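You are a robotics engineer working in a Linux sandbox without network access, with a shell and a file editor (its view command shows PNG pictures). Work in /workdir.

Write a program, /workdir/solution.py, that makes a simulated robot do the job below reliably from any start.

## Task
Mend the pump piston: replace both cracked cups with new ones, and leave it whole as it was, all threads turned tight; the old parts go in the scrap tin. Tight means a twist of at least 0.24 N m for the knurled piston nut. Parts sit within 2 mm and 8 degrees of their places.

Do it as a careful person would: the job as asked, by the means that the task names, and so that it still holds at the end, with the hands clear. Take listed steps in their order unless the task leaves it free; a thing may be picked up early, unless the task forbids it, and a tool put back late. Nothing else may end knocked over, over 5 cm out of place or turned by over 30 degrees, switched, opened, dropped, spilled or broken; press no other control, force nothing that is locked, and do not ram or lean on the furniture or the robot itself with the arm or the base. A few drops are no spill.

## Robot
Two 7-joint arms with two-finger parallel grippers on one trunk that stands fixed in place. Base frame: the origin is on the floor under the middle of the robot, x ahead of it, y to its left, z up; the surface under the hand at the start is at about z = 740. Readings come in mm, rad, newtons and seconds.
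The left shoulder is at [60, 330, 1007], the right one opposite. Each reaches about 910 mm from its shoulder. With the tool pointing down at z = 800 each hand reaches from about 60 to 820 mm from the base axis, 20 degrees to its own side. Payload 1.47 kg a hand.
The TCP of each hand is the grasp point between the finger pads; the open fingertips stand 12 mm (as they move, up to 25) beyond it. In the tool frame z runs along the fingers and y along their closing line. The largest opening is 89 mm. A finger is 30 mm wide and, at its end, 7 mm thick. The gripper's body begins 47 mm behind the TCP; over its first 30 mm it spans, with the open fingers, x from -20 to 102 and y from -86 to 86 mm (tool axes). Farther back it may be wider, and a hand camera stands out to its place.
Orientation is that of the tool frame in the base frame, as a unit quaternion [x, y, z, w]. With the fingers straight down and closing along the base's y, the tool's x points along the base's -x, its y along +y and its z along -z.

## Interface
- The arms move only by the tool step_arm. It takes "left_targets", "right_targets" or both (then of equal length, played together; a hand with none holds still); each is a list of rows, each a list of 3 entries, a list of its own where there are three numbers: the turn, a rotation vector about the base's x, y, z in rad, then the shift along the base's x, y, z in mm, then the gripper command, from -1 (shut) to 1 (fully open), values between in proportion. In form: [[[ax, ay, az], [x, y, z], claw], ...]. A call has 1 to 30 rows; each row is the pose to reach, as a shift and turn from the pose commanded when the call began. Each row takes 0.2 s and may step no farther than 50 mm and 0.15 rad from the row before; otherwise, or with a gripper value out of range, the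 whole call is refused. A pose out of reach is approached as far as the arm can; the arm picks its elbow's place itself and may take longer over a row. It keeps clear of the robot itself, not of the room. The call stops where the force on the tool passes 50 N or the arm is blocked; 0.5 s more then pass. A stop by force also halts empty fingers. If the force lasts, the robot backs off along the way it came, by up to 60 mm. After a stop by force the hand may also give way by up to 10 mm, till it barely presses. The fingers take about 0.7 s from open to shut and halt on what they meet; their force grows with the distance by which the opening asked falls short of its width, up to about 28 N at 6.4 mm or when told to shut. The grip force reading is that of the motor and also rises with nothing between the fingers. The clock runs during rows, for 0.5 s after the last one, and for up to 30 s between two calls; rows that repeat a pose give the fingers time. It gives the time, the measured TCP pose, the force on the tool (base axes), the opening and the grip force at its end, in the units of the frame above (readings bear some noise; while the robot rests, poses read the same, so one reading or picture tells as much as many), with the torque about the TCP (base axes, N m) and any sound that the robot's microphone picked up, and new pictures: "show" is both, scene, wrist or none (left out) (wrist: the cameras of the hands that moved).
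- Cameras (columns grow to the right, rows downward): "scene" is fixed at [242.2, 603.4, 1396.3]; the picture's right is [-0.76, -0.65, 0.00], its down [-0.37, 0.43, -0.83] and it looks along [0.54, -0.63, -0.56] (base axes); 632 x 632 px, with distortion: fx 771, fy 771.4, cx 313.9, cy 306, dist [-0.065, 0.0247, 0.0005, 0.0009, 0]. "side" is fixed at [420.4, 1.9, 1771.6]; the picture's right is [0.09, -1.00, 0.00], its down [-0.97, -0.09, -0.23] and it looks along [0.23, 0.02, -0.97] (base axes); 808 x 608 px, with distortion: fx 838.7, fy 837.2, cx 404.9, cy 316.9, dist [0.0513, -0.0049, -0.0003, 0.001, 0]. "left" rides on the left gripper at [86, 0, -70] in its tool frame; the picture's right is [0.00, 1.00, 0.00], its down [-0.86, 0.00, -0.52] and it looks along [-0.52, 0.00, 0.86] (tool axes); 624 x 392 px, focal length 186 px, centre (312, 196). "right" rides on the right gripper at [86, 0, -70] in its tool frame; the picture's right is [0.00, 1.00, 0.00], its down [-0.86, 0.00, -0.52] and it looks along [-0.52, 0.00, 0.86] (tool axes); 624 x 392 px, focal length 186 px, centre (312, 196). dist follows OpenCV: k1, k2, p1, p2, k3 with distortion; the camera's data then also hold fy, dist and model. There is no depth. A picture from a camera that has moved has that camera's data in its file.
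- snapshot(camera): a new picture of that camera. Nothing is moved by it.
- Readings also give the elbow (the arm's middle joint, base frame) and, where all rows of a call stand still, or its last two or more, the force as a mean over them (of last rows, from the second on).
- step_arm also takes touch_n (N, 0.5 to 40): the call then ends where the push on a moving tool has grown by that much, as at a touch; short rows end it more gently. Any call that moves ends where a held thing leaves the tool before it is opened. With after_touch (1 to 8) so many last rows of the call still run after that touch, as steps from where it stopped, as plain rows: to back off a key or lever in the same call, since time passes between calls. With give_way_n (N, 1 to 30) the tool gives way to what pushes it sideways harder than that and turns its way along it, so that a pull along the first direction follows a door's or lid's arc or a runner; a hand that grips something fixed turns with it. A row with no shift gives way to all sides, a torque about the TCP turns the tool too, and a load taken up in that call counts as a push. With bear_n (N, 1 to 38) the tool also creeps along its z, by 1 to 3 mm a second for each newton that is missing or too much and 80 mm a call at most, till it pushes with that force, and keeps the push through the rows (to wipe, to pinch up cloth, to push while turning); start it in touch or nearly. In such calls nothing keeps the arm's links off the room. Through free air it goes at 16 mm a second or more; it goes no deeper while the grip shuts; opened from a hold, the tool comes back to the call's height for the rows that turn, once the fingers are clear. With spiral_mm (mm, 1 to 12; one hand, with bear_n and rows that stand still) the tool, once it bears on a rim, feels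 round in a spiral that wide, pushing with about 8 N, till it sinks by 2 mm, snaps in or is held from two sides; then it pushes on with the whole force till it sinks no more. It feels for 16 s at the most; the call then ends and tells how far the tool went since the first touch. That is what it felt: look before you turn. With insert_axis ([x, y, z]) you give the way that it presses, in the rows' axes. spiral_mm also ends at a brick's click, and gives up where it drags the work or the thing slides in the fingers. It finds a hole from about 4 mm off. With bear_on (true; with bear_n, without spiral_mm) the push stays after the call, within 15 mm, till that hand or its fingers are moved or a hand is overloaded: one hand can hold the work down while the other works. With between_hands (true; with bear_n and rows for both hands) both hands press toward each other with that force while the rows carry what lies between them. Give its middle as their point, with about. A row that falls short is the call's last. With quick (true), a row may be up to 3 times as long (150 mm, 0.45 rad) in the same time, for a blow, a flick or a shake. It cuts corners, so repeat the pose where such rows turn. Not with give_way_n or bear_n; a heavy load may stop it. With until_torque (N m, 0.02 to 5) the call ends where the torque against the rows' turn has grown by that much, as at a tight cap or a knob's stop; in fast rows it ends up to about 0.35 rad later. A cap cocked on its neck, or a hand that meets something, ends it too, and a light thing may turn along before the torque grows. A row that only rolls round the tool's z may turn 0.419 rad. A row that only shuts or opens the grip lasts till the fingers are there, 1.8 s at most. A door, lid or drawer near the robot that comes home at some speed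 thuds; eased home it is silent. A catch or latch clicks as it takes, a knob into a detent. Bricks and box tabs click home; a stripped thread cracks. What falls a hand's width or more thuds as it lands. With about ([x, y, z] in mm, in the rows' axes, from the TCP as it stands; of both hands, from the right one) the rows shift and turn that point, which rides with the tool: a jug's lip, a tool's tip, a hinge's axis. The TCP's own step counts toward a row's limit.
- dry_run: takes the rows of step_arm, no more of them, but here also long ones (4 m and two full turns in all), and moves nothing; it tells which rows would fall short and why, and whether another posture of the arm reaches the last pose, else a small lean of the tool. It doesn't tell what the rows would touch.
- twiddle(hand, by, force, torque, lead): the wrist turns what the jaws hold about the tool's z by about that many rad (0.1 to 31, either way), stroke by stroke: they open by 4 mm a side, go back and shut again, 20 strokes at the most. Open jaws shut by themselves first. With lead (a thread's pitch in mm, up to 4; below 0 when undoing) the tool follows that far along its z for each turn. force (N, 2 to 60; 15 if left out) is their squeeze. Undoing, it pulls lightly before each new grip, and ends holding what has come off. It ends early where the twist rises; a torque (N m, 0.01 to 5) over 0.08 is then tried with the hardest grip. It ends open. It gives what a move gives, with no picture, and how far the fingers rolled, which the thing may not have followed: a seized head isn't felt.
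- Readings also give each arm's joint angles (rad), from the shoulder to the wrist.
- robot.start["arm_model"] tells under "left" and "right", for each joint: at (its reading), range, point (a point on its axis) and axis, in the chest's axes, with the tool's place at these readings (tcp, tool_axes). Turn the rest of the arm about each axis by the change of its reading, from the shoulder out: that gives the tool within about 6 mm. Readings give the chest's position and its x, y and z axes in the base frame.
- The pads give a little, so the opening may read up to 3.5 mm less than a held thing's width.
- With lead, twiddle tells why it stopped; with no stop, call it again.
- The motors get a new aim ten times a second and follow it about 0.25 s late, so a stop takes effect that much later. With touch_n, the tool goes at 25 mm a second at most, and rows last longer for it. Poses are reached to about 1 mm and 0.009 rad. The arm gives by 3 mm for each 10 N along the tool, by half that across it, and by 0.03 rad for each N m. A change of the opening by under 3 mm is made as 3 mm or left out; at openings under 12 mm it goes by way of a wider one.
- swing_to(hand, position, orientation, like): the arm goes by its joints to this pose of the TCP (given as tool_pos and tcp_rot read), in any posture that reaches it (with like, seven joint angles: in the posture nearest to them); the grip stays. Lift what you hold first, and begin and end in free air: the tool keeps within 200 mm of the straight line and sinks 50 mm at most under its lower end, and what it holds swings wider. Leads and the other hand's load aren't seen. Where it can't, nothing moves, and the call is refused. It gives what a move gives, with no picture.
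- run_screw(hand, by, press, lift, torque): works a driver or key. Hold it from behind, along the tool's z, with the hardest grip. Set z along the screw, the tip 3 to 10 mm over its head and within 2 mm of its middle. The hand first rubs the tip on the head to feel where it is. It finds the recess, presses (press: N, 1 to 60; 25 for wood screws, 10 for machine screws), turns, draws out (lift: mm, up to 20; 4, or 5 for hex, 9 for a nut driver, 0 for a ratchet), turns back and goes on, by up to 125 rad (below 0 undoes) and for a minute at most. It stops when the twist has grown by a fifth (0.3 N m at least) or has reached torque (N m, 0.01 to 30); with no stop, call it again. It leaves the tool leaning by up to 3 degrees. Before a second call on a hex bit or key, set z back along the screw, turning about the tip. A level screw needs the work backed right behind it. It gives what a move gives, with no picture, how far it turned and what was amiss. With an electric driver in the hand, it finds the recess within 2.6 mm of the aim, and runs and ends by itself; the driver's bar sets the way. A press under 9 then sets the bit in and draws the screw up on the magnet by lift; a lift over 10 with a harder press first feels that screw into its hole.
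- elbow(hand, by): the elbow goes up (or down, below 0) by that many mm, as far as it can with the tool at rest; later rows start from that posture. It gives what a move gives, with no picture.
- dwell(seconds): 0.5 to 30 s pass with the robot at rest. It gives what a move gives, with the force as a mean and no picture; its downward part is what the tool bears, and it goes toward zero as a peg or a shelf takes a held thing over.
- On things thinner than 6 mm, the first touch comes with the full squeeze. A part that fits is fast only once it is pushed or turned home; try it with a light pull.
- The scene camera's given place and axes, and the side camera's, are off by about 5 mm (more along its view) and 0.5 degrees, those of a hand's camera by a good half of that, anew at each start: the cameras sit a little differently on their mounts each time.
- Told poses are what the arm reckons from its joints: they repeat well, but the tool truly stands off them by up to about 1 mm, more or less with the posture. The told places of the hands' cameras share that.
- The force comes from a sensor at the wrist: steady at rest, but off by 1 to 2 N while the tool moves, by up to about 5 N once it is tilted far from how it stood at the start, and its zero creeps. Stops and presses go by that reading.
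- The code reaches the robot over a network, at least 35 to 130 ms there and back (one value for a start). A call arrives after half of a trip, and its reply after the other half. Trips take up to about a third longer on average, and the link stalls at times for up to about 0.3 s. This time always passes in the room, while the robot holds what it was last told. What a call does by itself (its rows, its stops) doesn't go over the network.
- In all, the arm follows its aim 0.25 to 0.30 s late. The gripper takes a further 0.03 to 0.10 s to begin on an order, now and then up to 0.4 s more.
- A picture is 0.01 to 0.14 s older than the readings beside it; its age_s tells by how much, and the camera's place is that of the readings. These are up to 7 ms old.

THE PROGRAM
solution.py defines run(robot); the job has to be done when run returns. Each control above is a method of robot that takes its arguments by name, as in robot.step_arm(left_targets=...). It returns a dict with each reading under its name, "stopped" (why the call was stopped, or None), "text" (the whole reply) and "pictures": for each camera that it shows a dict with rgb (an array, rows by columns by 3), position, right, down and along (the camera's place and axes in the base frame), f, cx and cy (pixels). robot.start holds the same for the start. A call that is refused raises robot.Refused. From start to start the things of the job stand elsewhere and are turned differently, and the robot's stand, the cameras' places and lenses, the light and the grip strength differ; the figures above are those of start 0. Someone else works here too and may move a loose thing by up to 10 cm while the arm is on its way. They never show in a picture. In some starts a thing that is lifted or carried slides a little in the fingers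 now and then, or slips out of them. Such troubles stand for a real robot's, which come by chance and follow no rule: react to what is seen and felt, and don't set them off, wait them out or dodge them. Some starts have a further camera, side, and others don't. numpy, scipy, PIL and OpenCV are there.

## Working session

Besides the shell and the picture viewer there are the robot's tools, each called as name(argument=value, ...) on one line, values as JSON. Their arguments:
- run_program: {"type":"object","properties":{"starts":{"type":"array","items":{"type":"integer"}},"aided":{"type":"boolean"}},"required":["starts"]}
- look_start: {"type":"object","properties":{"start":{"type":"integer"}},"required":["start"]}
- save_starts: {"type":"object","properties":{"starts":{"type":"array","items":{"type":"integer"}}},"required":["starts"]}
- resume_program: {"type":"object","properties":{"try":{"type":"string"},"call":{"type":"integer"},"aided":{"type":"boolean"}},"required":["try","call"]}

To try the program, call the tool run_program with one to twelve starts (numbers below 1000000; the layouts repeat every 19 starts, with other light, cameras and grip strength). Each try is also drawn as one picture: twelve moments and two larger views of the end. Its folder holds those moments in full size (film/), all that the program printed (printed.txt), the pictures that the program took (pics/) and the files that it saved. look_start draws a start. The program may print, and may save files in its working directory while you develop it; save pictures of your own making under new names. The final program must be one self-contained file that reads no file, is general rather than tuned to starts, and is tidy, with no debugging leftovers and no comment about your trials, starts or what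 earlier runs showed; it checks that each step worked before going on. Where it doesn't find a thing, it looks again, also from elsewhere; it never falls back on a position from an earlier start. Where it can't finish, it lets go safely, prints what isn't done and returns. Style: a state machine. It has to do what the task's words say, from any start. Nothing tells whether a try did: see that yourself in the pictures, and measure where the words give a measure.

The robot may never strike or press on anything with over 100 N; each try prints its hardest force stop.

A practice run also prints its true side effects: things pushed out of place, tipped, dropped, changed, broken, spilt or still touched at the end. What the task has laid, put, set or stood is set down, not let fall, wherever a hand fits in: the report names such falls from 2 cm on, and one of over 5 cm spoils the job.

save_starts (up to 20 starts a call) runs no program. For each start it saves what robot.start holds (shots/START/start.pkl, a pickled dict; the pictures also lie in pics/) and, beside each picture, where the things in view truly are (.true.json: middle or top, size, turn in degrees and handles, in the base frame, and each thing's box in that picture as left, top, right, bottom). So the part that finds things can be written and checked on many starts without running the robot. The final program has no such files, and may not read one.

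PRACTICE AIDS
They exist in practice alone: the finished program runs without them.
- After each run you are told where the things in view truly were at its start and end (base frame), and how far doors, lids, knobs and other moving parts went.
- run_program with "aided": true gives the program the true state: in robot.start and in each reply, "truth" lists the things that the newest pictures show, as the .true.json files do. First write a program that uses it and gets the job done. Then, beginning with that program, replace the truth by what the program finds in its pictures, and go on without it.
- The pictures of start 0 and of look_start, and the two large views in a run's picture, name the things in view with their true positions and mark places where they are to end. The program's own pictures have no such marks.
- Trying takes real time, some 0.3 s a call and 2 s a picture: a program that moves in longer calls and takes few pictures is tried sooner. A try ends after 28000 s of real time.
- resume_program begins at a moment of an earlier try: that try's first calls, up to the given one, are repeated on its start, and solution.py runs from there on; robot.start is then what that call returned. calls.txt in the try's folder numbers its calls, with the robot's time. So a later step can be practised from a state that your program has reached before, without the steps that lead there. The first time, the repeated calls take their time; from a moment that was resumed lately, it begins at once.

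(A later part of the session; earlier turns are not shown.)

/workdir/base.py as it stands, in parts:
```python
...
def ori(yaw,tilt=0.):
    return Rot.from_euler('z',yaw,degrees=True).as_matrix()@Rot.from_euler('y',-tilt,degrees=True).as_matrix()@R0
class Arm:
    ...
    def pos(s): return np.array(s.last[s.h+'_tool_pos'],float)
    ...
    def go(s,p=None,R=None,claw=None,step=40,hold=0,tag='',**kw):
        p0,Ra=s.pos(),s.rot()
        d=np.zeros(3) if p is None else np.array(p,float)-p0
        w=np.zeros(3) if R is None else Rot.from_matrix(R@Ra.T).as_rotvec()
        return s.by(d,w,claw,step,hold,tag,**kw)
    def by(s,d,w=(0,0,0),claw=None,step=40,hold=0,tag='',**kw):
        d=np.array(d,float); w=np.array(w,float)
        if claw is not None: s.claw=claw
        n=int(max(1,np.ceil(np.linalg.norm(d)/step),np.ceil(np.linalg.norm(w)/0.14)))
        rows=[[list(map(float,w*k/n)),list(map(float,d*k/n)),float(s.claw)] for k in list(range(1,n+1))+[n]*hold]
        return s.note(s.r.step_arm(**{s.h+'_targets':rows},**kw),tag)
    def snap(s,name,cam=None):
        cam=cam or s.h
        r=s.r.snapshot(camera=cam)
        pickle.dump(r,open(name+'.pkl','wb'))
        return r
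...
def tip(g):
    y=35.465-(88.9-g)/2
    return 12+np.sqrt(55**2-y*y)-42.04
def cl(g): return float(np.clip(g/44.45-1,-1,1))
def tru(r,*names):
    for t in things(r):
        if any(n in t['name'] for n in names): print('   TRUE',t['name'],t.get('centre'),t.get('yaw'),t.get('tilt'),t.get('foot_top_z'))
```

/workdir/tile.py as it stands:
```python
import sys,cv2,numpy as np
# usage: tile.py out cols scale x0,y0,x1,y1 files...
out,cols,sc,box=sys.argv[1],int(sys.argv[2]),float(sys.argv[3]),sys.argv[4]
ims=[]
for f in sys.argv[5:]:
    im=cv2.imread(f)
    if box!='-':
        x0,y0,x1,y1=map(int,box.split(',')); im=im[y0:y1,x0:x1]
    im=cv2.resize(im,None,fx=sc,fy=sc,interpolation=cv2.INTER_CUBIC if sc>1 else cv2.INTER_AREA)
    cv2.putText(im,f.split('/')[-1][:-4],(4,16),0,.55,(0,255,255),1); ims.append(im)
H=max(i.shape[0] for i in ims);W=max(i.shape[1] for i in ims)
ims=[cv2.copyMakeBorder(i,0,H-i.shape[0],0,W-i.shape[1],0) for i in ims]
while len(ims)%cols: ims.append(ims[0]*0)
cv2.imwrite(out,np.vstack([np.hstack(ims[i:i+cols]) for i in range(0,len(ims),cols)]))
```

```bash
cd /workdir; d=$(ls -d runs/* | tail -1); echo $d; cut -c1-400 $d/printed.txt | head -70
```

```text
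runs/003_start2
over           t=2.7 p=[479.9, -149.8, 800.1] q=[0.257, 0.966, -0.001, 0.0] F=[0.1, 0.3, 0.0] T=[-0.03, 0.01, 0.0] gap=36.0 gf=0.0 j7=-2.436 stop=None
touch          t=6.1 p=[480.2, -149.8, 764.8] q=[0.257, 0.966, 0.0, 0.001] F=[0.1, -0.1, 0.5] T=[0.03, 0.03, 0.02] gap=36.0 gf=0.0 j7=-2.503 stop=stopped in row 14 (right hand): the force on the tool changed by as much as was asked; the commanded pose now lies on the row's line, as far along as the tool got
       ["stopped in row 14 (right hand): the force on the tool changed by as much as was asked; the commanded pose now lies on the row's line, as far along as the tool got"]
dw             t=7.7 p=[480.2, -149.8, 764.8] q=[0.257, 0.966, 0.0, 0.001] F=[0.1, -0.1, 0.2] T=[0.01, 0.02, 0.02] gap=36.0 gf=0.0 j7=-2.503 stop=None
               t=8.6 p=[479.6, -150.1, 785.1] q=[0.256, 0.967, 0.0, 0.001] F=[0.3, 0.0, 0.0] T=[0.01, 0.04, 0.0] gap=36.0 gf=0.1 j7=-2.459 stop=None
over           t=10.2 p=[479.6, -150.2, 949.4] q=[0.261, 0.965, 0.0, 0.0] F=[0.1, 0.0, -0.2] T=[0.0, 0.02, 0.0] gap=56.1 gf=0.1 j7=-2.19 stop=None
over           t=12.1 p=[600.2, -9.9, 929.9] q=[0.26, 0.965, -0.001, -0.002] F=[-0.2, -0.3, 0.0] T=[0.03, -0.02, 0.02] gap=56.1 gf=0.0 j7=-2.278 stop=None
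over           t=13.4 p=[600.4, -10.0, 894.0] q=[0.259, 0.966, -0.001, -0.001] F=[-0.1, -0.1, 0.1] T=[0.01, -0.02, 0.01] gap=56.1 gf=0.1 j7=-2.292 stop=None
over           t=14.6 p=[600.6, -10.0, 894.3] q=[0.259, 0.966, 0.0, -0.001] F=[-0.1, 0.0, 0.2] T=[0.01, 0.0, 0.01] gap=56.1 gf=0.1 j7=-2.292 stop=None
   TRUE knurled piston nut [600.0, -10.0, 876.0] -90.0 0 [869.0, 884.0]
grip           t=16.6 p=[600.8, -10.1, 894.5] q=[0.261, 0.965, 0.003, 0.002] F=[1.6, -0.8, 0.9] T=[-0.22, -0.01, -0.18] gap=35.7 gf=27.7 j7=-2.29 stop=None
dw             t=18.2 p=[600.8, -10.1, 894.5] q=[0.26, 0.965, 0.003, 0.002] F=[1.8, -0.9, 0.9] T=[-0.22, -0.02, -0.16] gap=35.7 gf=27.3 j7=-2.29 stop=None
tw             t=51.3 p=[600.2, -9.9, 895.7] q=[0.259, 0.966, 0.005, -0.002] F=[0.4, 0.0, 0.2] T=[0.0, 0.07, 0.0] gap=53.7 gf=0.0 j7=-2.119 stop=None
       ['fingers rolled: -6.283', 'strokes: 3']
   TRUE piston follower [600.0, -10.0, 857.0] -90.0 0 [846.0, 869.0]
   TRUE knurled piston nut [600.0, -10.0, 878.0] -88.0 0 [871.0, 886.0]
tw             t=85.3 p=[601.0, -9.8, 897.9] q=[0.255, 0.967, -0.005, -0.01] F=[-0.1, -0.4, 0.0] T=[0.05, -0.02, 0.01] gap=53.7 gf=0.2 j7=-2.026 stop=None
       ['fingers rolled: -6.283', 'strokes: 3']
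   TRUE piston follower [600.0, -10.0, 857.0] -90.0 0 [846.0, 869.0]
   TRUE knurled piston nut [600.0, -10.0, 880.0] -87.0 0 [872.0, 887.0]
tw             t=119.6 p=[600.4, -9.5, 900.2] q=[0.254, 0.967, -0.009, -0.01] F=[-0.2, -0.5, -0.1] T=[0.07, -0.04, 0.01] gap=53.7 gf=0.0 j7=-1.972 stop=None
       ['fingers rolled: -6.283', 'strokes: 3']
   TRUE piston follower [600.0, -10.0, 857.0] -90.0 0 [846.0, 869.0]
   TRUE knurled piston nut [600.0, -10.0, 882.0] -86.0 0 [874.0, 889.0]
tw             t=153.8 p=[600.9, -9.4, 902.3] q=[0.253, 0.967, -0.011, -0.009] F=[0.0, -0.5, -0.2] T=[0.07, -0.01, 0.0] gap=53.7 gf=0.0 j7=-1.944 stop=None
       ['fingers rolled: -6.283', 'strokes: 3']
   TRUE piston follower [600.0, -10.0, 857.0] -90.0 0 [846.0, 869.0]
   TRUE knurled piston nut [600.0, -10.0, 883.0] -86.0 0 [876.0, 891.0]
tw             t=188.0 p=[600.9, -9.3, 903.7] q=[0.25, 0.968, -0.013, -0.004] F=[0.2, -0.5, 0.2] T=[0.07, 0.02, 0.0] gap=53.7 gf=0.0 j7=-1.93 stop=None
       ['fingers rolled: -6.283', 'strokes: 3']
   TRUE piston follower [600.0, -10.0, 857.0] -90.0 0 [846.0, 869.0]
   TRUE knurled piston nut [600.0, -10.0, 885.0] -86.0 0 [878.0, 893.0]
tw             t=222.4 p=[600.4, -9.4, 905.6] q=[0.25, 0.968, -0.008, -0.002] F=[0.2, 0.0, 0.0] T=[0.0, 0.03, 0.0] gap=53.7 gf=0.1 j7=-1.925 stop=None
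       ['fingers rolled: -6.283', 'strokes: 3']
   TRUE piston follower [600.0, -10.0, 857.0] -90.0 0 [846.0, 869.0]
   TRUE knurled piston nut [600.0, -10.0, 887.0] -86.0 0 [879.0, 894.0]
tw             t=267.9 p=[600.3, -8.9, 907.6] q=[0.702, 0.712, -0.007, 0.002] F=[0.0, -0.3, 0.2] T=[0.03, 0.0, 0.0] gap=53.7 gf=0.1 j7=-0.934 stop=None
       ['fingers rolled: -6.283', 'strokes: 5']
   TRUE piston follower [600.0, -10.0, 857.0] -90.0 0 [846.0, 869.0]
   TRUE knurled piston nut [600.0, -10.0, 887.0] -123.0 0 [879.0, 894.0]
tw             t=309.3 p=[600.0, -9.4, 914.0] q=[-0.185, 0.983, -0.004, -0.006] F=[-0.2, -0.1, -0.9] T=[0.02, -0.03, 0.0] gap=35.7 gf=27.5 j7=-2.745 stop=it has come off its thread and is still held
       ['fingers rolled: -6.126', 'strokes: 6', 'stopped: it has come off its thread and is still held']
   TRUE piston follower [600.0, -10.0, 857.0] -90.0 0 [846.0, 869.0]
   TRUE knurled piston nut [600.0, -10.0, 892.0] 82.0 2 [884.0, 900.0]
lift           t=310.4 p=[599.9, -9.2, 944.0] q=[-0.185, 0.983, -0.004, -0.006] F=[0.1, 0.3, -0.6] T=[-0.03, 0.01, 0.0] gap=35.7 gf=27.5 j7=-2.758 stop=None
   TRUE piston follower [600.0, -10.0, 857.0] -90.0 0 [846.0, 869.0]
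   TRUE knurled piston nut [599.0, -10.0, 923.0] 82.0 2 [915.0, 931.0]
```

```bash
cd /workdir; d=runs/003_start2; cat $d/calls.txt | cut -c1-150; python3 tile.py /tmp/t.png 4 3 232,140,392,290 $(ls $d/pics/0*_right.png | tail -8)
```

```text
1 2.7 s step_arm
2 6.1 s step_arm
3 7.7 s dwell
4 8.6 s step_arm
5 10.2 s step_arm
6 12.1 s step_arm
7 13.4 s step_arm
8 14.6 s step_arm
9 14.8 s snapshot
10 16.6 s step_arm
11 18.2 s dwell
12 51.3 s twiddle
13 51.4 s snapshot
14 85.3 s twiddle
15 85.4 s snapshot
16 119.6 s twiddle
17 119.7 s snapshot
18 153.8 s twiddle
19 153.9 s snapshot
20 188.0 s twiddle
21 188.1 s snapshot
22 222.4 s twiddle
23 222.5 s snapshot
24 267.9 s twiddle
25 268.0 s snapshot
26 309.3 s twiddle
27 309.4 s snapshot
28 310.4 s step_arm
29 310.5 s snapshot
```

View /tmp/t.png

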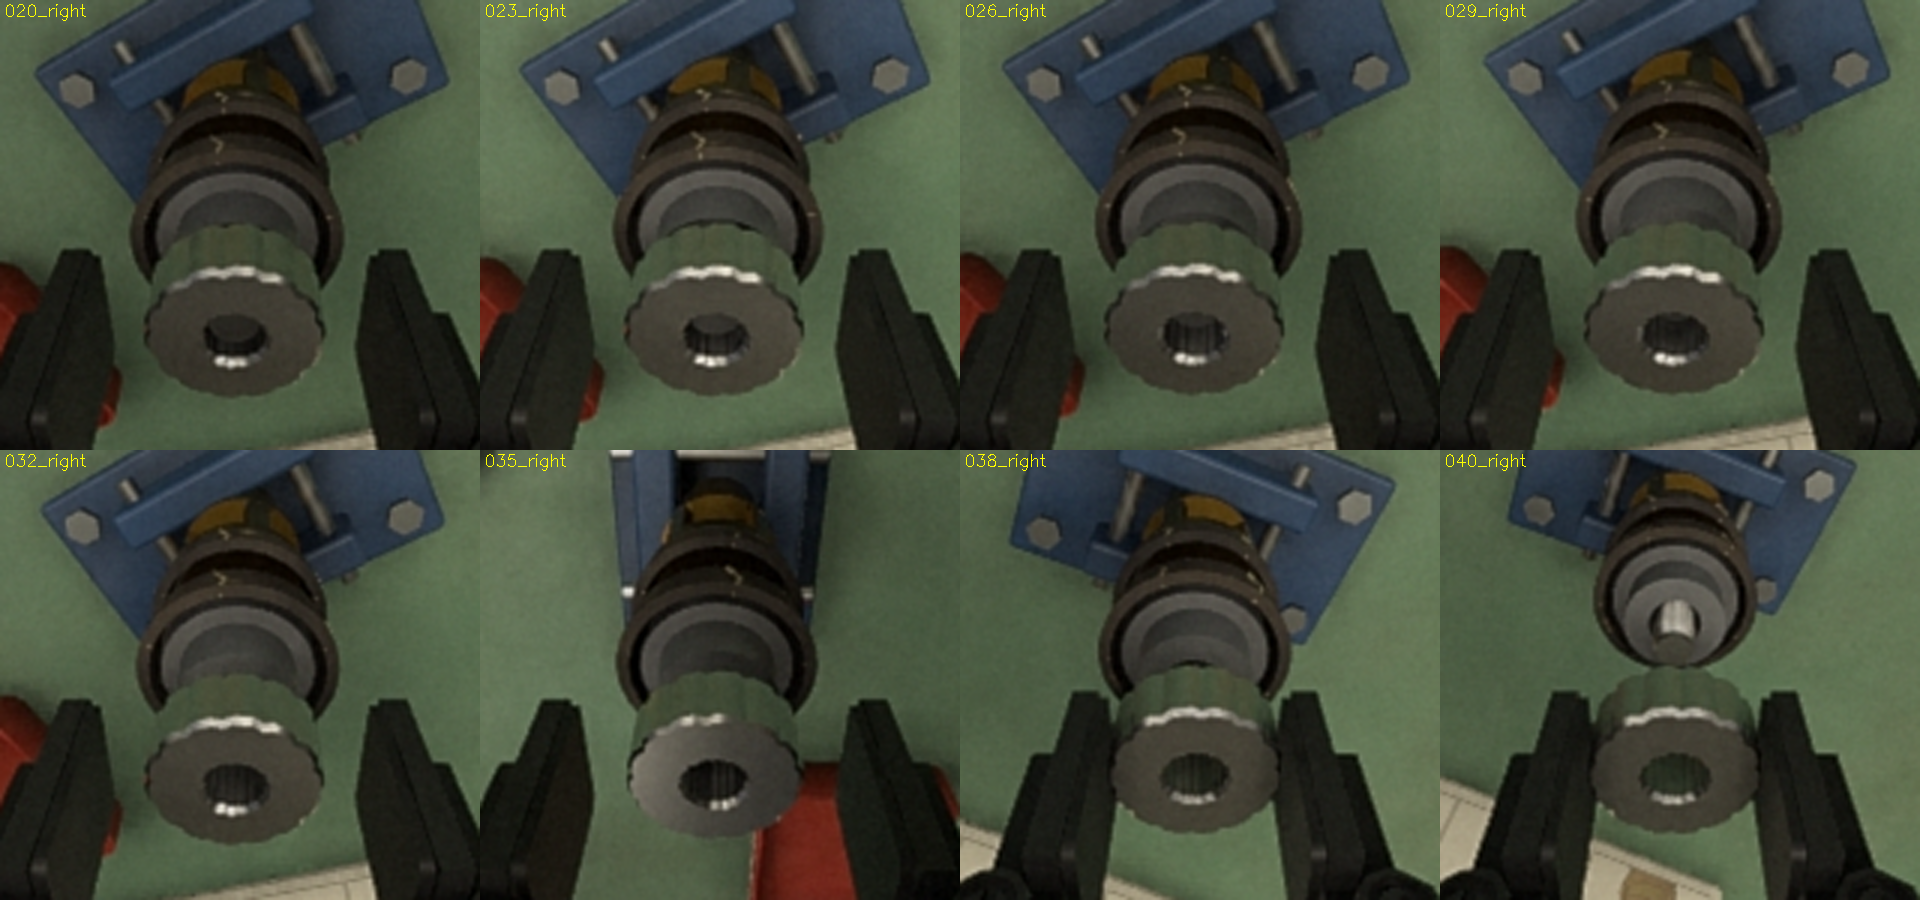

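View /workdir/runs/003_start2/film.png

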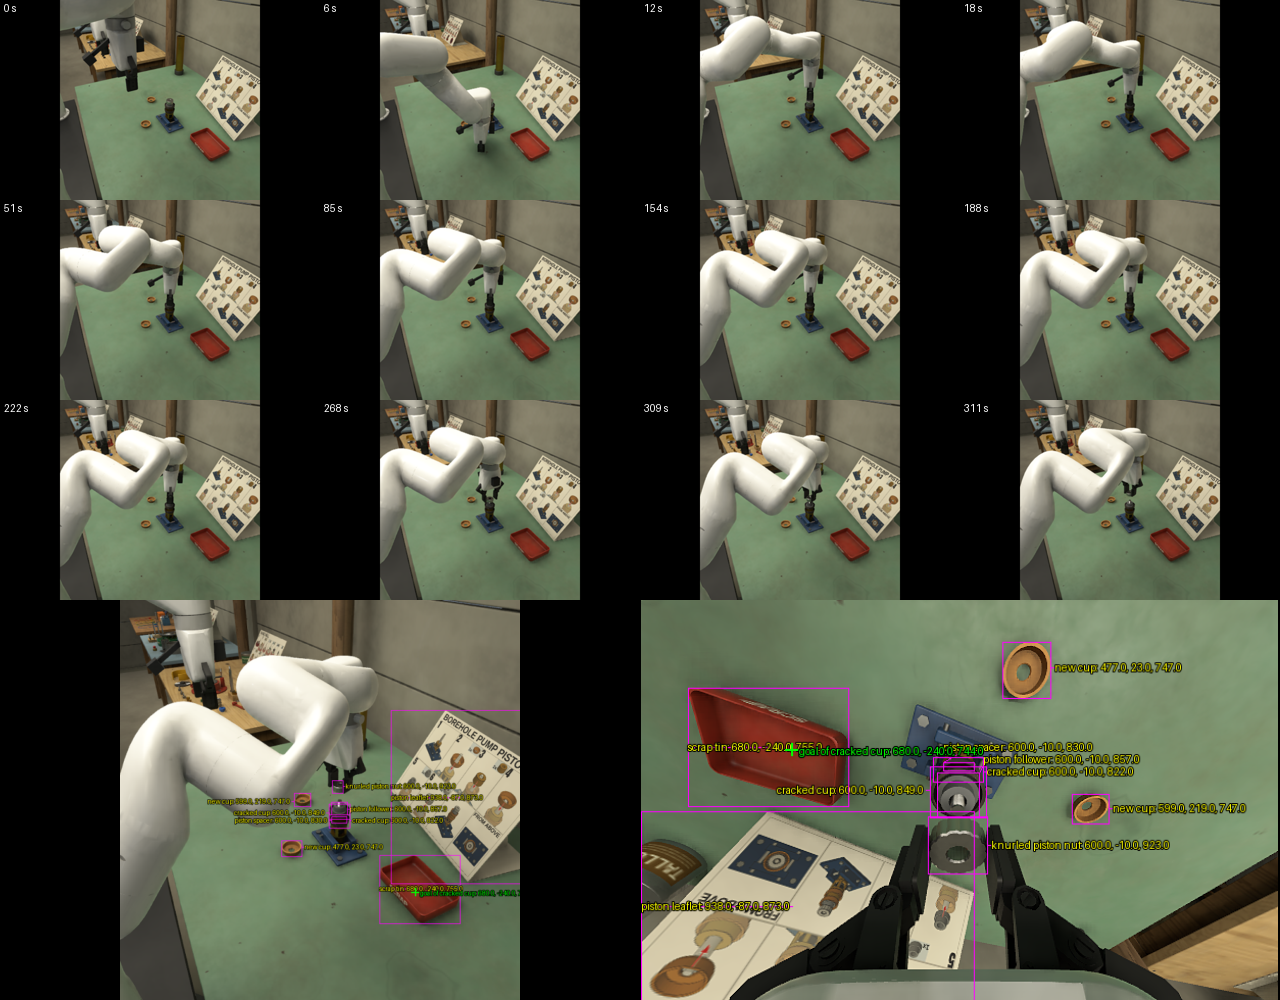

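```bash
cd /workdir; cat base.py > solution.py; cat >> solution.py <<'E'
Z=np.array([0,0,1.])
def run(robot):
    P=np.array([600,-10,0.])
    a=Arm(robot,'right'); a.claw=-1
    Y=ori(-30)
    print(robot.start.keys())
    a.last=robot.dwell(seconds=.5)
    def put(xy,z,w,name):
        p=np.array([*xy,0.])
        a.go(p+Z*max(a.pos()[2],z+30),Y,tag='carry')
        a.go(p+Z*(z+6),Y,tag='down')
        a.by([0,0,-12],step=2,touch_n=3,tag='touch')
        a.by([0,0,0],claw=cl(w+14),tag='open')
        a.by([0,0,25],tag='up'); tru(a.snap('put_'+name),name[:-1])
        a.go(p+Z*940,Y,tag='up')
    def take(ztip,w,name):
        a.go(P+Z*940,Y,claw=cl(w+16),tag='over'); a.snap('over_'+name)
        a.go(P+Z*(ztip+tip(w)),Y,hold=1,tag='down')
        a.by([0,0,0],claw=-1,tag='grip'); a.snap('grip_'+name)
        a.go(P+Z*(ztip+tip(w)+15),Y,step=5,tag='lift')
        a.go(P+Z*940,Y,step=10,tag='lift');  tru(a.snap('held_'+name),name[:-1])
    put([480,-110],740+25,36,'nut0')
    take(858.5,28,'follower0'); put([480,-190],740+12.5+24.7,28,'follower0')
    take(845,52,'cracked0'); put([680,-275],744+3+22.3,52,'cracked0')
    take(831.5,38,'spacer0'); put([480,-270],740+12.5+24,38,'spacer0')
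    take(818,52,'cracked1'); put([680,-205],744+3+22.3,52,'cracked1')
    a.go(P+Z*940,Y,claw=1,tag='over'); a.snap('rod0')
    a.go(P+Z*905,Y,claw=1,tag='over'); a.snap('rod1')
    a.go(P+[-50,0,905],Y,claw=1,tag='over')
    a.go(P+[-50,30,870],ori(-30,40),claw=1,tag='over'); a.snap('rod2')
    a.go(P+[-80,0,920],Y,claw=1,tag='over'); a.snap('s','scene')
E
```

```text
(no output)
```

resume_program(try="runs/003_start2", call=28, aided=true)

```text
start 2: the program ran to its end; ended at 403 s after 77 calls; force stops 3, the hardest at 68 N; side effects: none; picture: runs/004_start2/film.png
truly, at the start (base frame, mm): new cup middle [477.0, 23.0, 747.0], turned -108.0 degrees; piston spacer middle [600.0, -10.0, 830.0], turned -90.0 degrees; new cup middle [599.0, 219.0, 747.0], turned -17.0 degrees; piston follower middle [600.0, -10.0, 857.0], turned -90.0 degrees; knurled piston nut middle [600.0, -10.0, 876.0], turned -90.0 degrees; cracked cup middle [600.0, -10.0, 822.0], turned -90.0 degrees; cracked cup middle [600.0, -10.0, 849.0], turned -90.0 degrees; scrap top [680.0, -240.0, 744.0], turned -90.0 degrees
truly, at the end (base frame, mm): new cup middle [477.0, 23.0, 747.0], turned -108.0 degrees; piston spacer middle [681.0, -199.0, 759.0], turned -85.0 degrees; new cup middle [599.0, 219.0, 747.0], turned -17.0 degrees; piston follower middle [480.0, -190.0, 751.0], turned -90.0 degrees; knurled piston nut middle [480.0, -109.0, 747.0], turned 30.0 degrees; cracked cup middle [682.0, -199.0, 751.0], turned -92.0 degrees; cracked cup middle [682.0, -275.0, 751.0], turned -89.0 degrees; scrap top [681.0, -238.0, 744.0], turned -90.0 degrees; scrap tin middle [681.0, -238.0, 755.0], turned -90.0 degrees; piston leaflet middle [938.0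, -87.0, 873.0], turned -101.0 degrees
the hardest at 68 N']
down           t=387.9 p=[679.2, -205.3, 774.2] q=[0.258, 0.966, 0.0, 0.003] F=[0.1, -0.3, -2.1] T=[0.06, 0.02, 0.01] gap=51.6 gf=28.1 j7=-2.189 stop=None
       ['stops so far: 3, the hardest at 68 N']
touch          t=389.6 p=[680.1, -205.2, 769.7] q=[0.258, 0.966, 0.001, 0.003] F=[0.3, -0.4, -1.9] T=[0.05, 0.05, 0.01] gap=51.6 gf=27.8 j7=-2.189 stop=stopped in row 5 (right hand): the force on the tool changed by as much as was asked; the commanded pose now lies on the row's line, as far along as the tool got
       ['stops so far: 3, the hardest at 68 N', "stopped in row 5 (right hand): the force on the tool changed by as much as was asked; the commanded pose now lies on the row's line, as far along as the tool got"]
open           t=391.5 p=[679.6, -205.2, 769.2] q=[0.258, 0.966, 0.001, 0.003] F=[0.5, -1.2, 0.6] T=[0.07, 0.02, -0.02] gap=66.0 gf=0.0 j7=-2.187 stop=None
       ['stops so far: 3, the hardest at 68 N']
up             t=392.4 p=[678.1, -204.8, 793.8] q=[0.258, 0.966, 0.0, 0.002] F=[0.1, 0.0, 0.0] T=[0.01, 0.02, -0.01] gap=66.0 gf=0.0 j7=-2.196 stop=None
       ['stops so far: 3, the hardest at 68 N']
   TRUE cracked cup [682.0, -199.0, 751.0] -92.0 0 [744.0, 759.0]
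   TRUE cracked cup [682.0, -275.0, 751.0] -89.0 0 [744.0, 759.0]
up             t=394.1 p=[681.3, -204.8, 941.3] q=[0.258, 0.966, 0.001, 0.004] F=[0.3, -0.2, 0.0] T=[0.02, 0.05, 0.0] gap=66.3 gf=0.0 j7=-2.251 stop=None
       ['stops so far: 3, the hardest at 68 N']
over           t=396.0 p=[600.1, -10.6, 939.6] q=[0.262, 0.965, 0.001, -0.002] F=[0.3, -0.7, 0.3] T=[0.09, 0.04, 0.0] gap=88.8 gf=0.1 j7=-1.895 stop=None
       ['stops so far: 3, the hardest at 68 N']
over           t=397.8 p=[599.9, -9.3, 905.4] q=[0.257, 0.966, 0.001, -0.002] F=[0.2, -0.6, 0.0] T=[0.07, 0.03, 0.0] gap=88.8 gf=0.2 j7=-1.892 stop=None
       ['stops so far: 3, the hardest at 68 N']
over           t=399.0 p=[550.8, -10.9, 905.2] q=[0.259, 0.966, 0.0, 0.003] F=[0.3, -0.7, 0.2] T=[0.07, 0.04, -0.01] gap=88.8 gf=0.0 j7=-1.845 stop=None
       ['stops so far: 3, the hardest at 68 N']
over           t=401.4 p=[549.8, 19.9, 869.7] q=[0.243, 0.909, -0.093, 0.327] F=[0.4, -0.5, 0.1] T=[0.06, 0.04, 0.03] gap=88.8 gf=0.0 j7=-1.138 stop=None
       ['stops so far: 3, the hardest at 68 N']
over           t=403.2 p=[519.6, -9.4, 919.8] q=[0.259, 0.966, 0.001, 0.002] F=[-0.3, -0.4, 0.4] T=[0.08, -0.04, 0.01] gap=88.8 gf=0.1 j7=-1.847 stop=None
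       ['stops so far: 3, the hardest at 68 N']
```

```bash
cd /workdir; d=$(ls -d runs/* | tail -1); echo $d; grep -v '^ *\["stopped' $d/printed.txt | sed 's/stop=stopped in row/STOP/' | cut -c1-175 | head -100
```

```text
runs/004_start2
dict_keys(['stopped', 'text', 'clock', 'left_tool_pos', 'left_tcp_rot', 'left_ft_force', 'left_ft_torque', 'left_finger_gap', 'left_grip_force', 'left_joint angles', 'left_elb
carry          t=313.6 p=[480.1, -110.9, 944.9] q=[0.26, 0.966, 0.002, 0.001] F=[0.2, -0.4, -1.0] T=[0.04, 0.04, -0.01] gap=35.7 gf=27.9 j7=-2.115 stop=None
down           t=315.3 p=[480.4, -109.0, 770.2] q=[0.259, 0.966, 0.0, -0.002] F=[0.1, -0.1, -0.8] T=[0.01, 0.01, 0.0] gap=35.7 gf=27.7 j7=-1.887 stop=None
touch          t=316.4 p=[480.4, -109.3, 769.3] q=[0.259, 0.966, 0.0, -0.002] F=[0.5, 0.0, 0.0] T=[0.02, 0.05, -0.01] gap=35.7 gf=28.1 j7=-1.885 STOP 3 (right hand): the force
open           t=317.5 p=[480.4, -109.3, 769.3] q=[0.259, 0.966, 0.0, -0.002] F=[0.2, -0.1, 0.2] T=[0.02, 0.04, -0.01] gap=50.1 gf=0.0 j7=-1.885 stop=None
up             t=318.4 p=[480.5, -109.2, 794.5] q=[0.259, 0.966, 0.001, -0.001] F=[0.2, -0.2, 0.3] T=[0.03, 0.03, -0.02] gap=50.1 gf=0.1 j7=-1.925 stop=None
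   TRUE knurled piston nut [480.0, -109.0, 747.0] 30.0 0 [740.0, 755.0]
up             t=320.0 p=[479.5, -109.9, 940.1] q=[0.26, 0.966, -0.002, 0.0] F=[0.4, -0.3, -0.1] T=[0.04, 0.05, 0.01] gap=50.1 gf=0.0 j7=-2.101 stop=None
over           t=322.3 p=[600.2, -10.2, 940.9] q=[0.255, 0.967, -0.003, -0.001] F=[0.2, -0.4, 0.0] T=[0.05, 0.02, -0.01] gap=44.1 gf=0.0 j7=-1.899 stop=None
down           t=323.7 p=[600.2, -10.4, 882.9] q=[0.26, 0.966, 0.002, 0.002] F=[-0.1, 0.1, -0.1] T=[-0.01, 0.0, 0.01] gap=44.1 gf=0.1 j7=-1.869 stop=None
grip           t=325.5 p=[600.3, -10.3, 883.2] q=[0.26, 0.966, 0.002, 0.002] F=[-0.3, -0.3, 2.0] T=[-0.01, 0.03, 0.0] gap=29.7 gf=27.9 j7=-1.869 stop=None
lift           t=327.1 p=[599.7, -9.5, 896.8] q=[0.26, 0.966, 0.002, 0.002] F=[0.2, -0.1, -1.5] T=[0.0, 0.03, 0.0] gap=29.7 gf=28.4 j7=-1.874 stop=None
lift           t=328.8 p=[599.7, -10.1, 939.8] q=[0.259, 0.966, -0.002, -0.004] F=[0.1, -0.4, -1.3] T=[0.05, 0.02, -0.01] gap=29.7 gf=28.1 j7=-1.895 stop=None
   TRUE piston follower [599.0, -10.0, 914.0] -90.0 1 [902.0, 926.0]
carry          t=331.6 p=[480.8, -189.4, 940.1] q=[0.258, 0.966, 0.001, 0.0] F=[0.1, 0.1, -1.1] T=[-0.02, 0.01, -0.01] gap=29.7 gf=27.7 j7=-2.332 stop=None
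down           t=333.1 p=[480.0, -190.0, 783.7] q=[0.258, 0.966, 0.001, 0.0] F=[0.2, 0.2, -0.8] T=[-0.02, 0.02, 0.01] gap=29.7 gf=28.2 j7=-2.117 stop=None
touch          t=334.7 p=[480.5, -190.0, 777.2] q=[0.259, 0.966, 0.001, 0.0] F=[0.7, -0.1, 0.0] T=[0.05, 0.07, 0.0] gap=29.7 gf=27.8 j7=-2.101 STOP 5 (right hand): the force o
open           t=335.8 p=[480.5, -190.0, 777.2] q=[0.259, 0.966, 0.001, 0.0] F=[0.3, -0.2, 0.2] T=[0.03, 0.06, 0.0] gap=42.0 gf=0.1 j7=-2.101 stop=None
up             t=336.7 p=[479.8, -190.0, 801.4] q=[0.259, 0.966, 0.001, 0.0] F=[-0.1, -0.6, -0.4] T=[0.08, 0.0, 0.0] gap=42.0 gf=0.0 j7=-2.15 stop=None
   TRUE piston follower [480.0, -190.0, 751.0] -90.0 0 [740.0, 763.0]
up             t=338.3 p=[479.4, -190.3, 940.5] q=[0.258, 0.966, -0.002, 0.002] F=[0.6, -0.2, -0.3] T=[0.04, 0.1, -0.01] gap=42.0 gf=0.0 j7=-2.33 stop=None
over           t=340.9 p=[600.7, -10.7, 941.7] q=[0.259, 0.966, 0.0, -0.001] F=[0.4, -0.2, 0.1] T=[0.03, 0.05, 0.0] gap=68.1 gf=0.0 j7=-1.892 stop=None
down           t=343.2 p=[599.8, -9.4, 865.7] q=[0.259, 0.966, 0.0, -0.002] F=[0.2, -0.2, 0.3] T=[0.03, 0.02, 0.0] gap=68.1 gf=0.1 j7=-1.861 stop=None
grip           t=344.8 p=[599.9, -9.6, 866.0] q=[0.259, 0.966, 0.0, -0.001] F=[0.4, -0.3, 0.4] T=[0.04, 0.07, 0.0] gap=51.3 gf=27.5 j7=-1.861 stop=None
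lift           t=346.4 p=[600.2, -9.7, 882.1] q=[0.259, 0.966, 0.0, -0.001] F=[0.4, -0.1, -0.3] T=[0.02, 0.07, 0.0] gap=51.6 gf=27.9 j7=-1.868 stop=None
lift           t=348.3 p=[599.7, -10.1, 940.0] q=[0.259, 0.966, 0.0, 0.003] F=[0.4, -0.4, -0.1] T=[0.05, 0.07, -0.01] gap=51.6 gf=27.8 j7=-1.887 stop=None
   TRUE cracked cup [600.0, -10.0, 822.0] -92.0 0 [815.0, 830.0]
   TRUE cracked cup [600.0, -11.0, 924.0] -90.0 0 [916.0, 931.0]
carry          t=351.2 p=[679.6, -273.9, 939.0] q=[0.258, 0.966, 0.001, 0.0] F=[0.3, -0.2, 0.0] T=[0.03, 0.05, 0.0] gap=51.6 gf=28.0 j7=-2.363 stop=None
down           t=353.7 p=[680.6, -277.2, 776.5] q=[0.258, 0.966, 0.001, 0.0] F=[0.2, -0.1, -0.1] T=[0.02, 0.04, 0.01] gap=51.6 gf=27.9 j7=-2.306 stop=None
touch          t=355.8 p=[680.9, -276.5, 767.6] q=[0.258, 0.966, 0.001, 0.0] F=[0.3, -0.3, 0.9] T=[0.04, 0.01, 0.0] gap=51.6 gf=28.1 j7=-2.302 STOP 6 (right hand): the force o
open           t=357.7 p=[680.8, -276.6, 766.4] q=[0.258, 0.966, 0.001, 0.0] F=[0.2, -0.4, 0.4] T=[0.07, 0.04, 0.0] gap=66.0 gf=0.0 j7=-2.3 stop=None
up             t=358.6 p=[680.0, -277.0, 791.3] q=[0.259, 0.966, 0.001, 0.0] F=[0.3, -0.5, 0.0] T=[0.07, 0.05, 0.01] gap=66.0 gf=0.0 j7=-2.311 stop=None
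   TRUE cracked cup [600.0, -10.0, 822.0] -92.0 0 [815.0, 830.0]
   TRUE cracked cup [680.0, -281.0, 751.0] -89.0 0 [744.0, 759.0]
up             t=360.2 p=[679.5, -274.8, 939.5] q=[0.258, 0.966, -0.001, -0.002] F=[-0.5, -0.5, 0.0] T=[0.07, -0.07, 0.0] gap=66.0 gf=0.1 j7=-2.365 stop=None
over           t=362.4 p=[600.4, -8.7, 941.2] q=[0.259, 0.966, -0.003, 0.003] F=[0.0, -0.1, 0.4] T=[0.03, -0.01, -0.02] gap=54.0 gf=0.1 j7=-1.89 stop=None
down           t=364.0 p=[600.5, -11.4, 854.6] q=[0.259, 0.966, 0.002, -0.001] F=[0.1, -0.3, 0.3] T=[0.04, 0.03, 0.01] gap=54.0 gf=0.1 j7=-1.868 stop=None
grip           t=365.8 p=[601.1, -10.7, 855.8] q=[0.259, 0.966, 0.003, -0.001] F=[-0.2, -0.9, 2.8] T=[0.06, 0.04, 0.01] gap=38.4 gf=27.9 j7=-1.868 stop=None
lift           t=367.2 p=[599.2, -10.4, 869.4] q=[0.259, 0.966, -0.002, -0.002] F=[0.2, -0.3, 0.0] T=[0.05, 0.06, -0.01] gap=38.1 gf=1.6 j7=-1.868 stop=None
lift           t=368.2 p=[600.0, -9.5, 869.8] q=[0.26, 0.966, -0.001, -0.001] F=[-1.0, -1.5, 0.9] T=[0.31, 0.04, -0.09] gap=14.7 gf=27.5 j7=-1.868 STOP 1 (right hand): the hel
       ['stopped in row 1 (right hand): the held thing left the tool; the commanded pose is now the measured one']
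   TRUE piston spacer [600.0, -10.0, 830.0] -85.0 0 [819.0, 842.0]
carry          t=369.5 p=[599.6, -10.0, 869.6] q=[0.258, 0.966, 0.013, 0.006] F=[5.1, 3.0, 0.3] T=[0.02, 0.06, -0.09] gap=15.3 gf=27.8 j7=-1.871 STOP 2 (right hand): the force
       ['stops so far: 1, the hardest at 67 N', 'stopped in row 2 (right hand): the force on the tool passed its limit at 67 N (the readings are from after the stop); the comm
down           t=370.8 p=[599.3, -10.5, 869.4] q=[0.255, 0.966, 0.026, 0.012] F=[4.0, 1.9, 0.2] T=[-0.01, 0.12, -0.09] gap=15.6 gf=27.9 j7=-1.88 STOP 3 (right hand): the force
       ['stops so far: 2, the hardest at 67 N', 'stopped in row 3 (right hand): the force on the tool passed its limit at 60 N (the readings are from after the stop); the comm
touch          t=371.8 p=[599.3, -10.5, 869.4] q=[0.254, 0.967, 0.026, 0.011] F=[1.0, 0.1, 0.6] T=[-0.06, 0.17, -0.02] gap=15.6 gf=27.8 j7=-1.881 STOP 2 (right hand): the forc
       ['stops so far: 2, the hardest at 67 N', "stopped in row 2 (right hand): the force on the tool changed by as much as was asked; the commanded pose now lies on the row's
open           t=373.1 p=[600.3, -10.2, 869.6] q=[0.254, 0.967, 0.03, 0.013] F=[0.1, -0.4, 0.3] T=[0.06, 0.02, 0.0] gap=52.5 gf=0.0 j7=-1.883 stop=None
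       ['stops so far: 2, the hardest at 67 N']
up             t=373.9 p=[600.1, -11.1, 894.0] q=[0.254, 0.967, 0.03, 0.013] F=[0.6, -0.2, 0.0] T=[0.02, 0.1, 0.0] gap=52.5 gf=0.0 j7=-1.895 stop=None
       ['stops so far: 2, the hardest at 67 N']
   TRUE piston spacer [600.0, -10.0, 830.0] -85.0 0 [819.0, 842.0]
up             t=375.6 p=[589.1, -32.2, 895.9] q=[0.252, 0.967, 0.035, 0.019] F=[3.2, 2.4, -1.4] T=[0.03, 0.02, -0.03] gap=59.1 gf=1.2 j7=-1.923 STOP 3 (right hand): the force
       ['stops so far: 3, the hardest at 68 N', 'stopped in row 3 (right hand): the force on the tool passed its limit at 68 N (the readings are from after the stop); the comm
over           t=376.8 p=[600.6, -10.0, 939.7] q=[0.26, 0.966, -0.001, -0.005] F=[0.1, -0.4, 0.3] T=[0.06, 0.01, 0.0] gap=67.5 gf=0.1 j7=-1.897 stop=None
       ['stops so far: 3, the hardest at 68 N']
down           t=378.4 p=[599.6, -9.6, 840.6] q=[0.259, 0.966, 0.001, 0.0] F=[0.2, -0.2, 0.1] T=[0.03, 0.04, 0.0] gap=67.5 gf=0.1 j7=-1.855 stop=None
       ['stops so far: 3, the hardest at 68 N']
grip           t=380.2 p=[600.0, -9.5, 841.0] q=[0.259, 0.966, 0.002, 0.001] F=[0.9, 0.4, 1.9] T=[0.01, 0.03, 0.01] gap=51.6 gf=28.0 j7=-1.855 stop=None
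       ['stops so far: 3, the hardest at 68 N']
lift           t=381.6 p=[600.4, -10.4, 854.2] q=[0.259, 0.966, 0.002, 0.0] F=[0.1, -0.4, -2.2] T=[0.07, 0.02, -0.01] gap=51.6 gf=28.2 j7=-1.862 stop=None
       ['stops so far: 3, the hardest at 68 N']
lift           t=384.1 p=[599.3, -9.5, 940.0] q=[0.259, 0.966, -0.003, -0.001] F=[0.2, -0.3, -1.9] T=[0.04, 0.03, 0.0] gap=51.6 gf=27.9 j7=-1.894 stop=None
       ['stops so far: 3, the hardest at 68 N']
   TRUE cracked cup [599.0, -10.0, 922.0] -92.0 1 [914.0, 930.0]
   TRUE cracked cup [680.0, -281.0, 751.0] -89.0 0 [744.0, 759.0]
carry          t=386.2 p=[680.7, -204.9, 940.4] q=[0.257, 0.966, -0.001, -0.001] F=[0.3, 0.0, -2.0] T=[0.02, 0.06, -0.01] gap=51.6 gf=27.5 j7=-2.253 stop=None
       ['stops so far: 3, the hardest at 68 N']
down           t=387.9 p=[679.2, -205.3, 774.2] q=[0.258, 0.966, 0.0, 0.003] F=[0.1, -0.3, -2.1] T=[0.06, 0.02, 0.01] gap=51.6 gf=28.1 j7=-2.189 stop=None
       ['stops so far: 3, the hardest at 68 N']
touch          t=389.6 p=[680.1, -205.2, 769.7] q=[0.258, 0.966, 0.001, 0.003] F=[0.3, -0.4, -1.9] T=[0.05, 0.05, 0.01] gap=51.6 gf=27.8 j7=-2.189 STOP 5 (right hand): the for
       ['stops so far: 3, the hardest at 68 N', "stopped in row 5 (right hand): the force on the tool changed by as much as was asked; the commanded pose now lies on the row's
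open           t=391.5 p=[679.6, -205.2, 769.2] q=[0.258, 0.966, 0.001, 0.003] F=[0.5, -1.2, 0.6] T=[0.07, 0.02, -0.02] gap=66.0 gf=0.0 j7=-2.187 stop=None
       ['stops so far: 3, the hardest at 68 N']
up             t=392.4 p=[678.1, -204.8, 793.8] q=[0.258, 0.966, 0.0, 0.002] F=[0.1, 0.0, 0.0] T=[0.01, 0.02, -0.01] gap=66.0 gf=0.0 j7=-2.196 stop=None
       ['stops so far: 3, the hardest at 68 N']
   TRUE cracked cup [682.0, -199.0, 751.0] -92.0 0 [744.0, 759.0]
   TRUE cracked cup [682.0, -275.0, 751.0] -89.0 0 [744.0, 759.0]
up             t=394.1 p=[681.3, -204.8, 941.3] q=[0.258, 0.966, 0.001, 0.004] F=[0.3, -0.2, 0.0] T=[0.02, 0.05, 0.0] gap=66.3 gf=0.0 j7=-2.251 stop=None
       ['stops so far: 3, the hardest at 68 N']
over           t=396.0 p=[600.1, -10.6, 939.6] q=[0.262, 0.965, 0.001, -0.002] F=[0.3, -0.7, 0.3] T=[0.09, 0.04, 0.0] gap=88.8 gf=0.1 j7=-1.895 stop=None
       ['stops so far: 3, the hardest at 68 N']
over           t=397.8 p=[599.9, -9.3, 905.4] q=[0.257, 0.966, 0.001, -0.002] F=[0.2, -0.6, 0.0] T=[0.07, 0.03, 0.0] gap=88.8 gf=0.2 j7=-1.892 stop=None
       ['stops so far: 3, the hardest at 68 N']
over           t=399.0 p=[550.8, -10.9, 905.2] q=[0.259, 0.966, 0.0, 0.003] F=[0.3, -0.7, 0.2] T=[0.07, 0.04, -0.01] gap=88.8 gf=0.0 j7=-1.845 stop=None
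       ['stops so far: 3, the hardest at 68 N']
over           t=401.4 p=[549.8, 19.9, 869.7] q=[0.243, 0.909, -0.093, 0.327] F=[0.4, -0.5, 0.1] T=[0.06, 0.04, 0.03] gap=88.8 gf=0.0 j7=-1.138 stop=None
       ['stops so far: 3, the hardest at 68 N']
over           t=403.2 p=[519.6, -9.4, 919.8] q=[0.259, 0.966, 0.001, 0.002] F=[-0.3, -0.4, 0.4] T=[0.08, -0.04, 0.01] gap=88.8 gf=0.1 j7=-1.847 stop=None
       ['stops so far: 3, the hardest at 68 N']
```

```bash
cd /workdir; d=runs/004_start2; cat > unp.py <<'E'
import sys,pickle,cv2,glob,os,numpy as np
d=sys.argv[1]; os.makedirs(d+'/u',exist_ok=True)
for f in glob.glob(d+'/*.pkl'):
    r=pickle.load(open(f,'rb'))
    for k,p in r['pictures'].items(): cv2.imwrite(d+'/u/'+os.path.basename(f)[:-4]+'.png',np.array(p['rgb'])[...,::-1])
E
python3 unp.py $d; cd $d/u; python3 /workdir/tile.py /tmp/t.png 5 2.4 232,130,392,290 put_nut0.png over_follower0.png grip_follower0.png held_follower0.png put_follower0.png over_cracked0.png grip_cracked0.png held_cracked0.png put_cracked0.png over_spacer0.png grip_spacer0.png held_spacer0.png over_cracked1.png grip_cracked1.png held_cracked1.png put_cracked1.png rod0.png rod1.png rod2.png; cat ../calls.txt | tr '\n' ';'
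```

```text
1 2.7 s step_arm;2 6.1 s step_arm;3 7.7 s dwell;4 8.6 s step_arm;5 10.2 s step_arm;6 12.1 s step_arm;7 13.4 s step_arm;8 14.6 s step_arm;9 14.8 s snapshot;10 16.6 s step_arm;11 18.2 s dwell;12 51.3 s twiddle;13 51.4 s snapshot;14 85.3 s twiddle;15 85.4 s snapshot;16 119.6 s twiddle;17 119.7 s snapshot;18 153.8 s twiddle;19 153.9 s snapshot;20 188.0 s twiddle;21 188.1 s snapshot;22 222.4 s twiddle;23 222.5 s snapshot;24 267.9 s twiddle;25 268.0 s snapshot;26 309.3 s twiddle;27 309.4 s snapshot;28 310.4 s step_arm;29 311.5 s dwell;30 313.6 s step_arm;31 315.3 s step_arm;32 316.4 s step_arm;33 317.5 s step_arm;34 318.4 s step_arm;35 318.5 s snapshot;36 320.0 s step_arm;37 322.3 s step_arm;38 322.4 s snapshot;39 323.7 s step_arm;40 325.5 s step_arm;41 325.6 s snapshot;42 327.1 s step_arm;43 328.8 s step_arm;44 328.9 s snapshot;45 331.6 s step_arm;46 333.1 s step_arm;47 334.7 s step_arm;48 335.8 s step_arm;49 336.7 s step_arm;50 336.8 s snapshot;51 338.3 s step_arm;52 340.9 s step_arm;53 341.1 s snapshot;54 343.2 s step_arm;55 344.8 s step_arm;56 344.9 s snapshot;57 346.4 s step_arm;58 348.3 s step_arm;59 348.4 s snapshot;60 351.2 s step_arm;61 353.7 s step_arm;62 355.8 s step_arm;63 357.7 s step_arm;64 358.6 s step_arm;65 358.7 s snapshot;66 360.2 s step_arm;67 362.4 s step_arm;68 362.5 s snapshot;69 364.0 s step_arm;70 365.8 s step_arm;71 365.9 s snapshot;72 367.2 s step_arm;73 368.2 s step_arm;74 368.3 s snapshot;75 369.5 s step_arm;76 370.8 s step_arm;77 371.8 s step_arm;78 373.1 s step_arm;79 373.9 s step_arm;80 374.1 s snapshot;81 375.6 s step_arm;82 376.8 s step_arm;83 376.9 s snapshot;84 378.4 s step_arm;85 380.2 s step_arm;86 380.3 s snapshot;87 381.6 s step_arm;88 384.1 s step_arm;89 384.2 s snapshot;90 386.2 s step_arm;91 387.9 s step_arm;92 389.6 s step_arm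;93 391.5 s step_arm;94 392.4 s step_arm;95 392.5 s snapshot;96 394.1 s step_arm;97 396.0 s step_arm;98 396.1 s snapshot;99 397.8 s step_arm;100 397.9 s snapshot;101 399.0 s step_arm;102 401.4 s step_arm;103 401.5 s snapshot;104 403.2 s step_arm;105 403.3 s snapshot;
```

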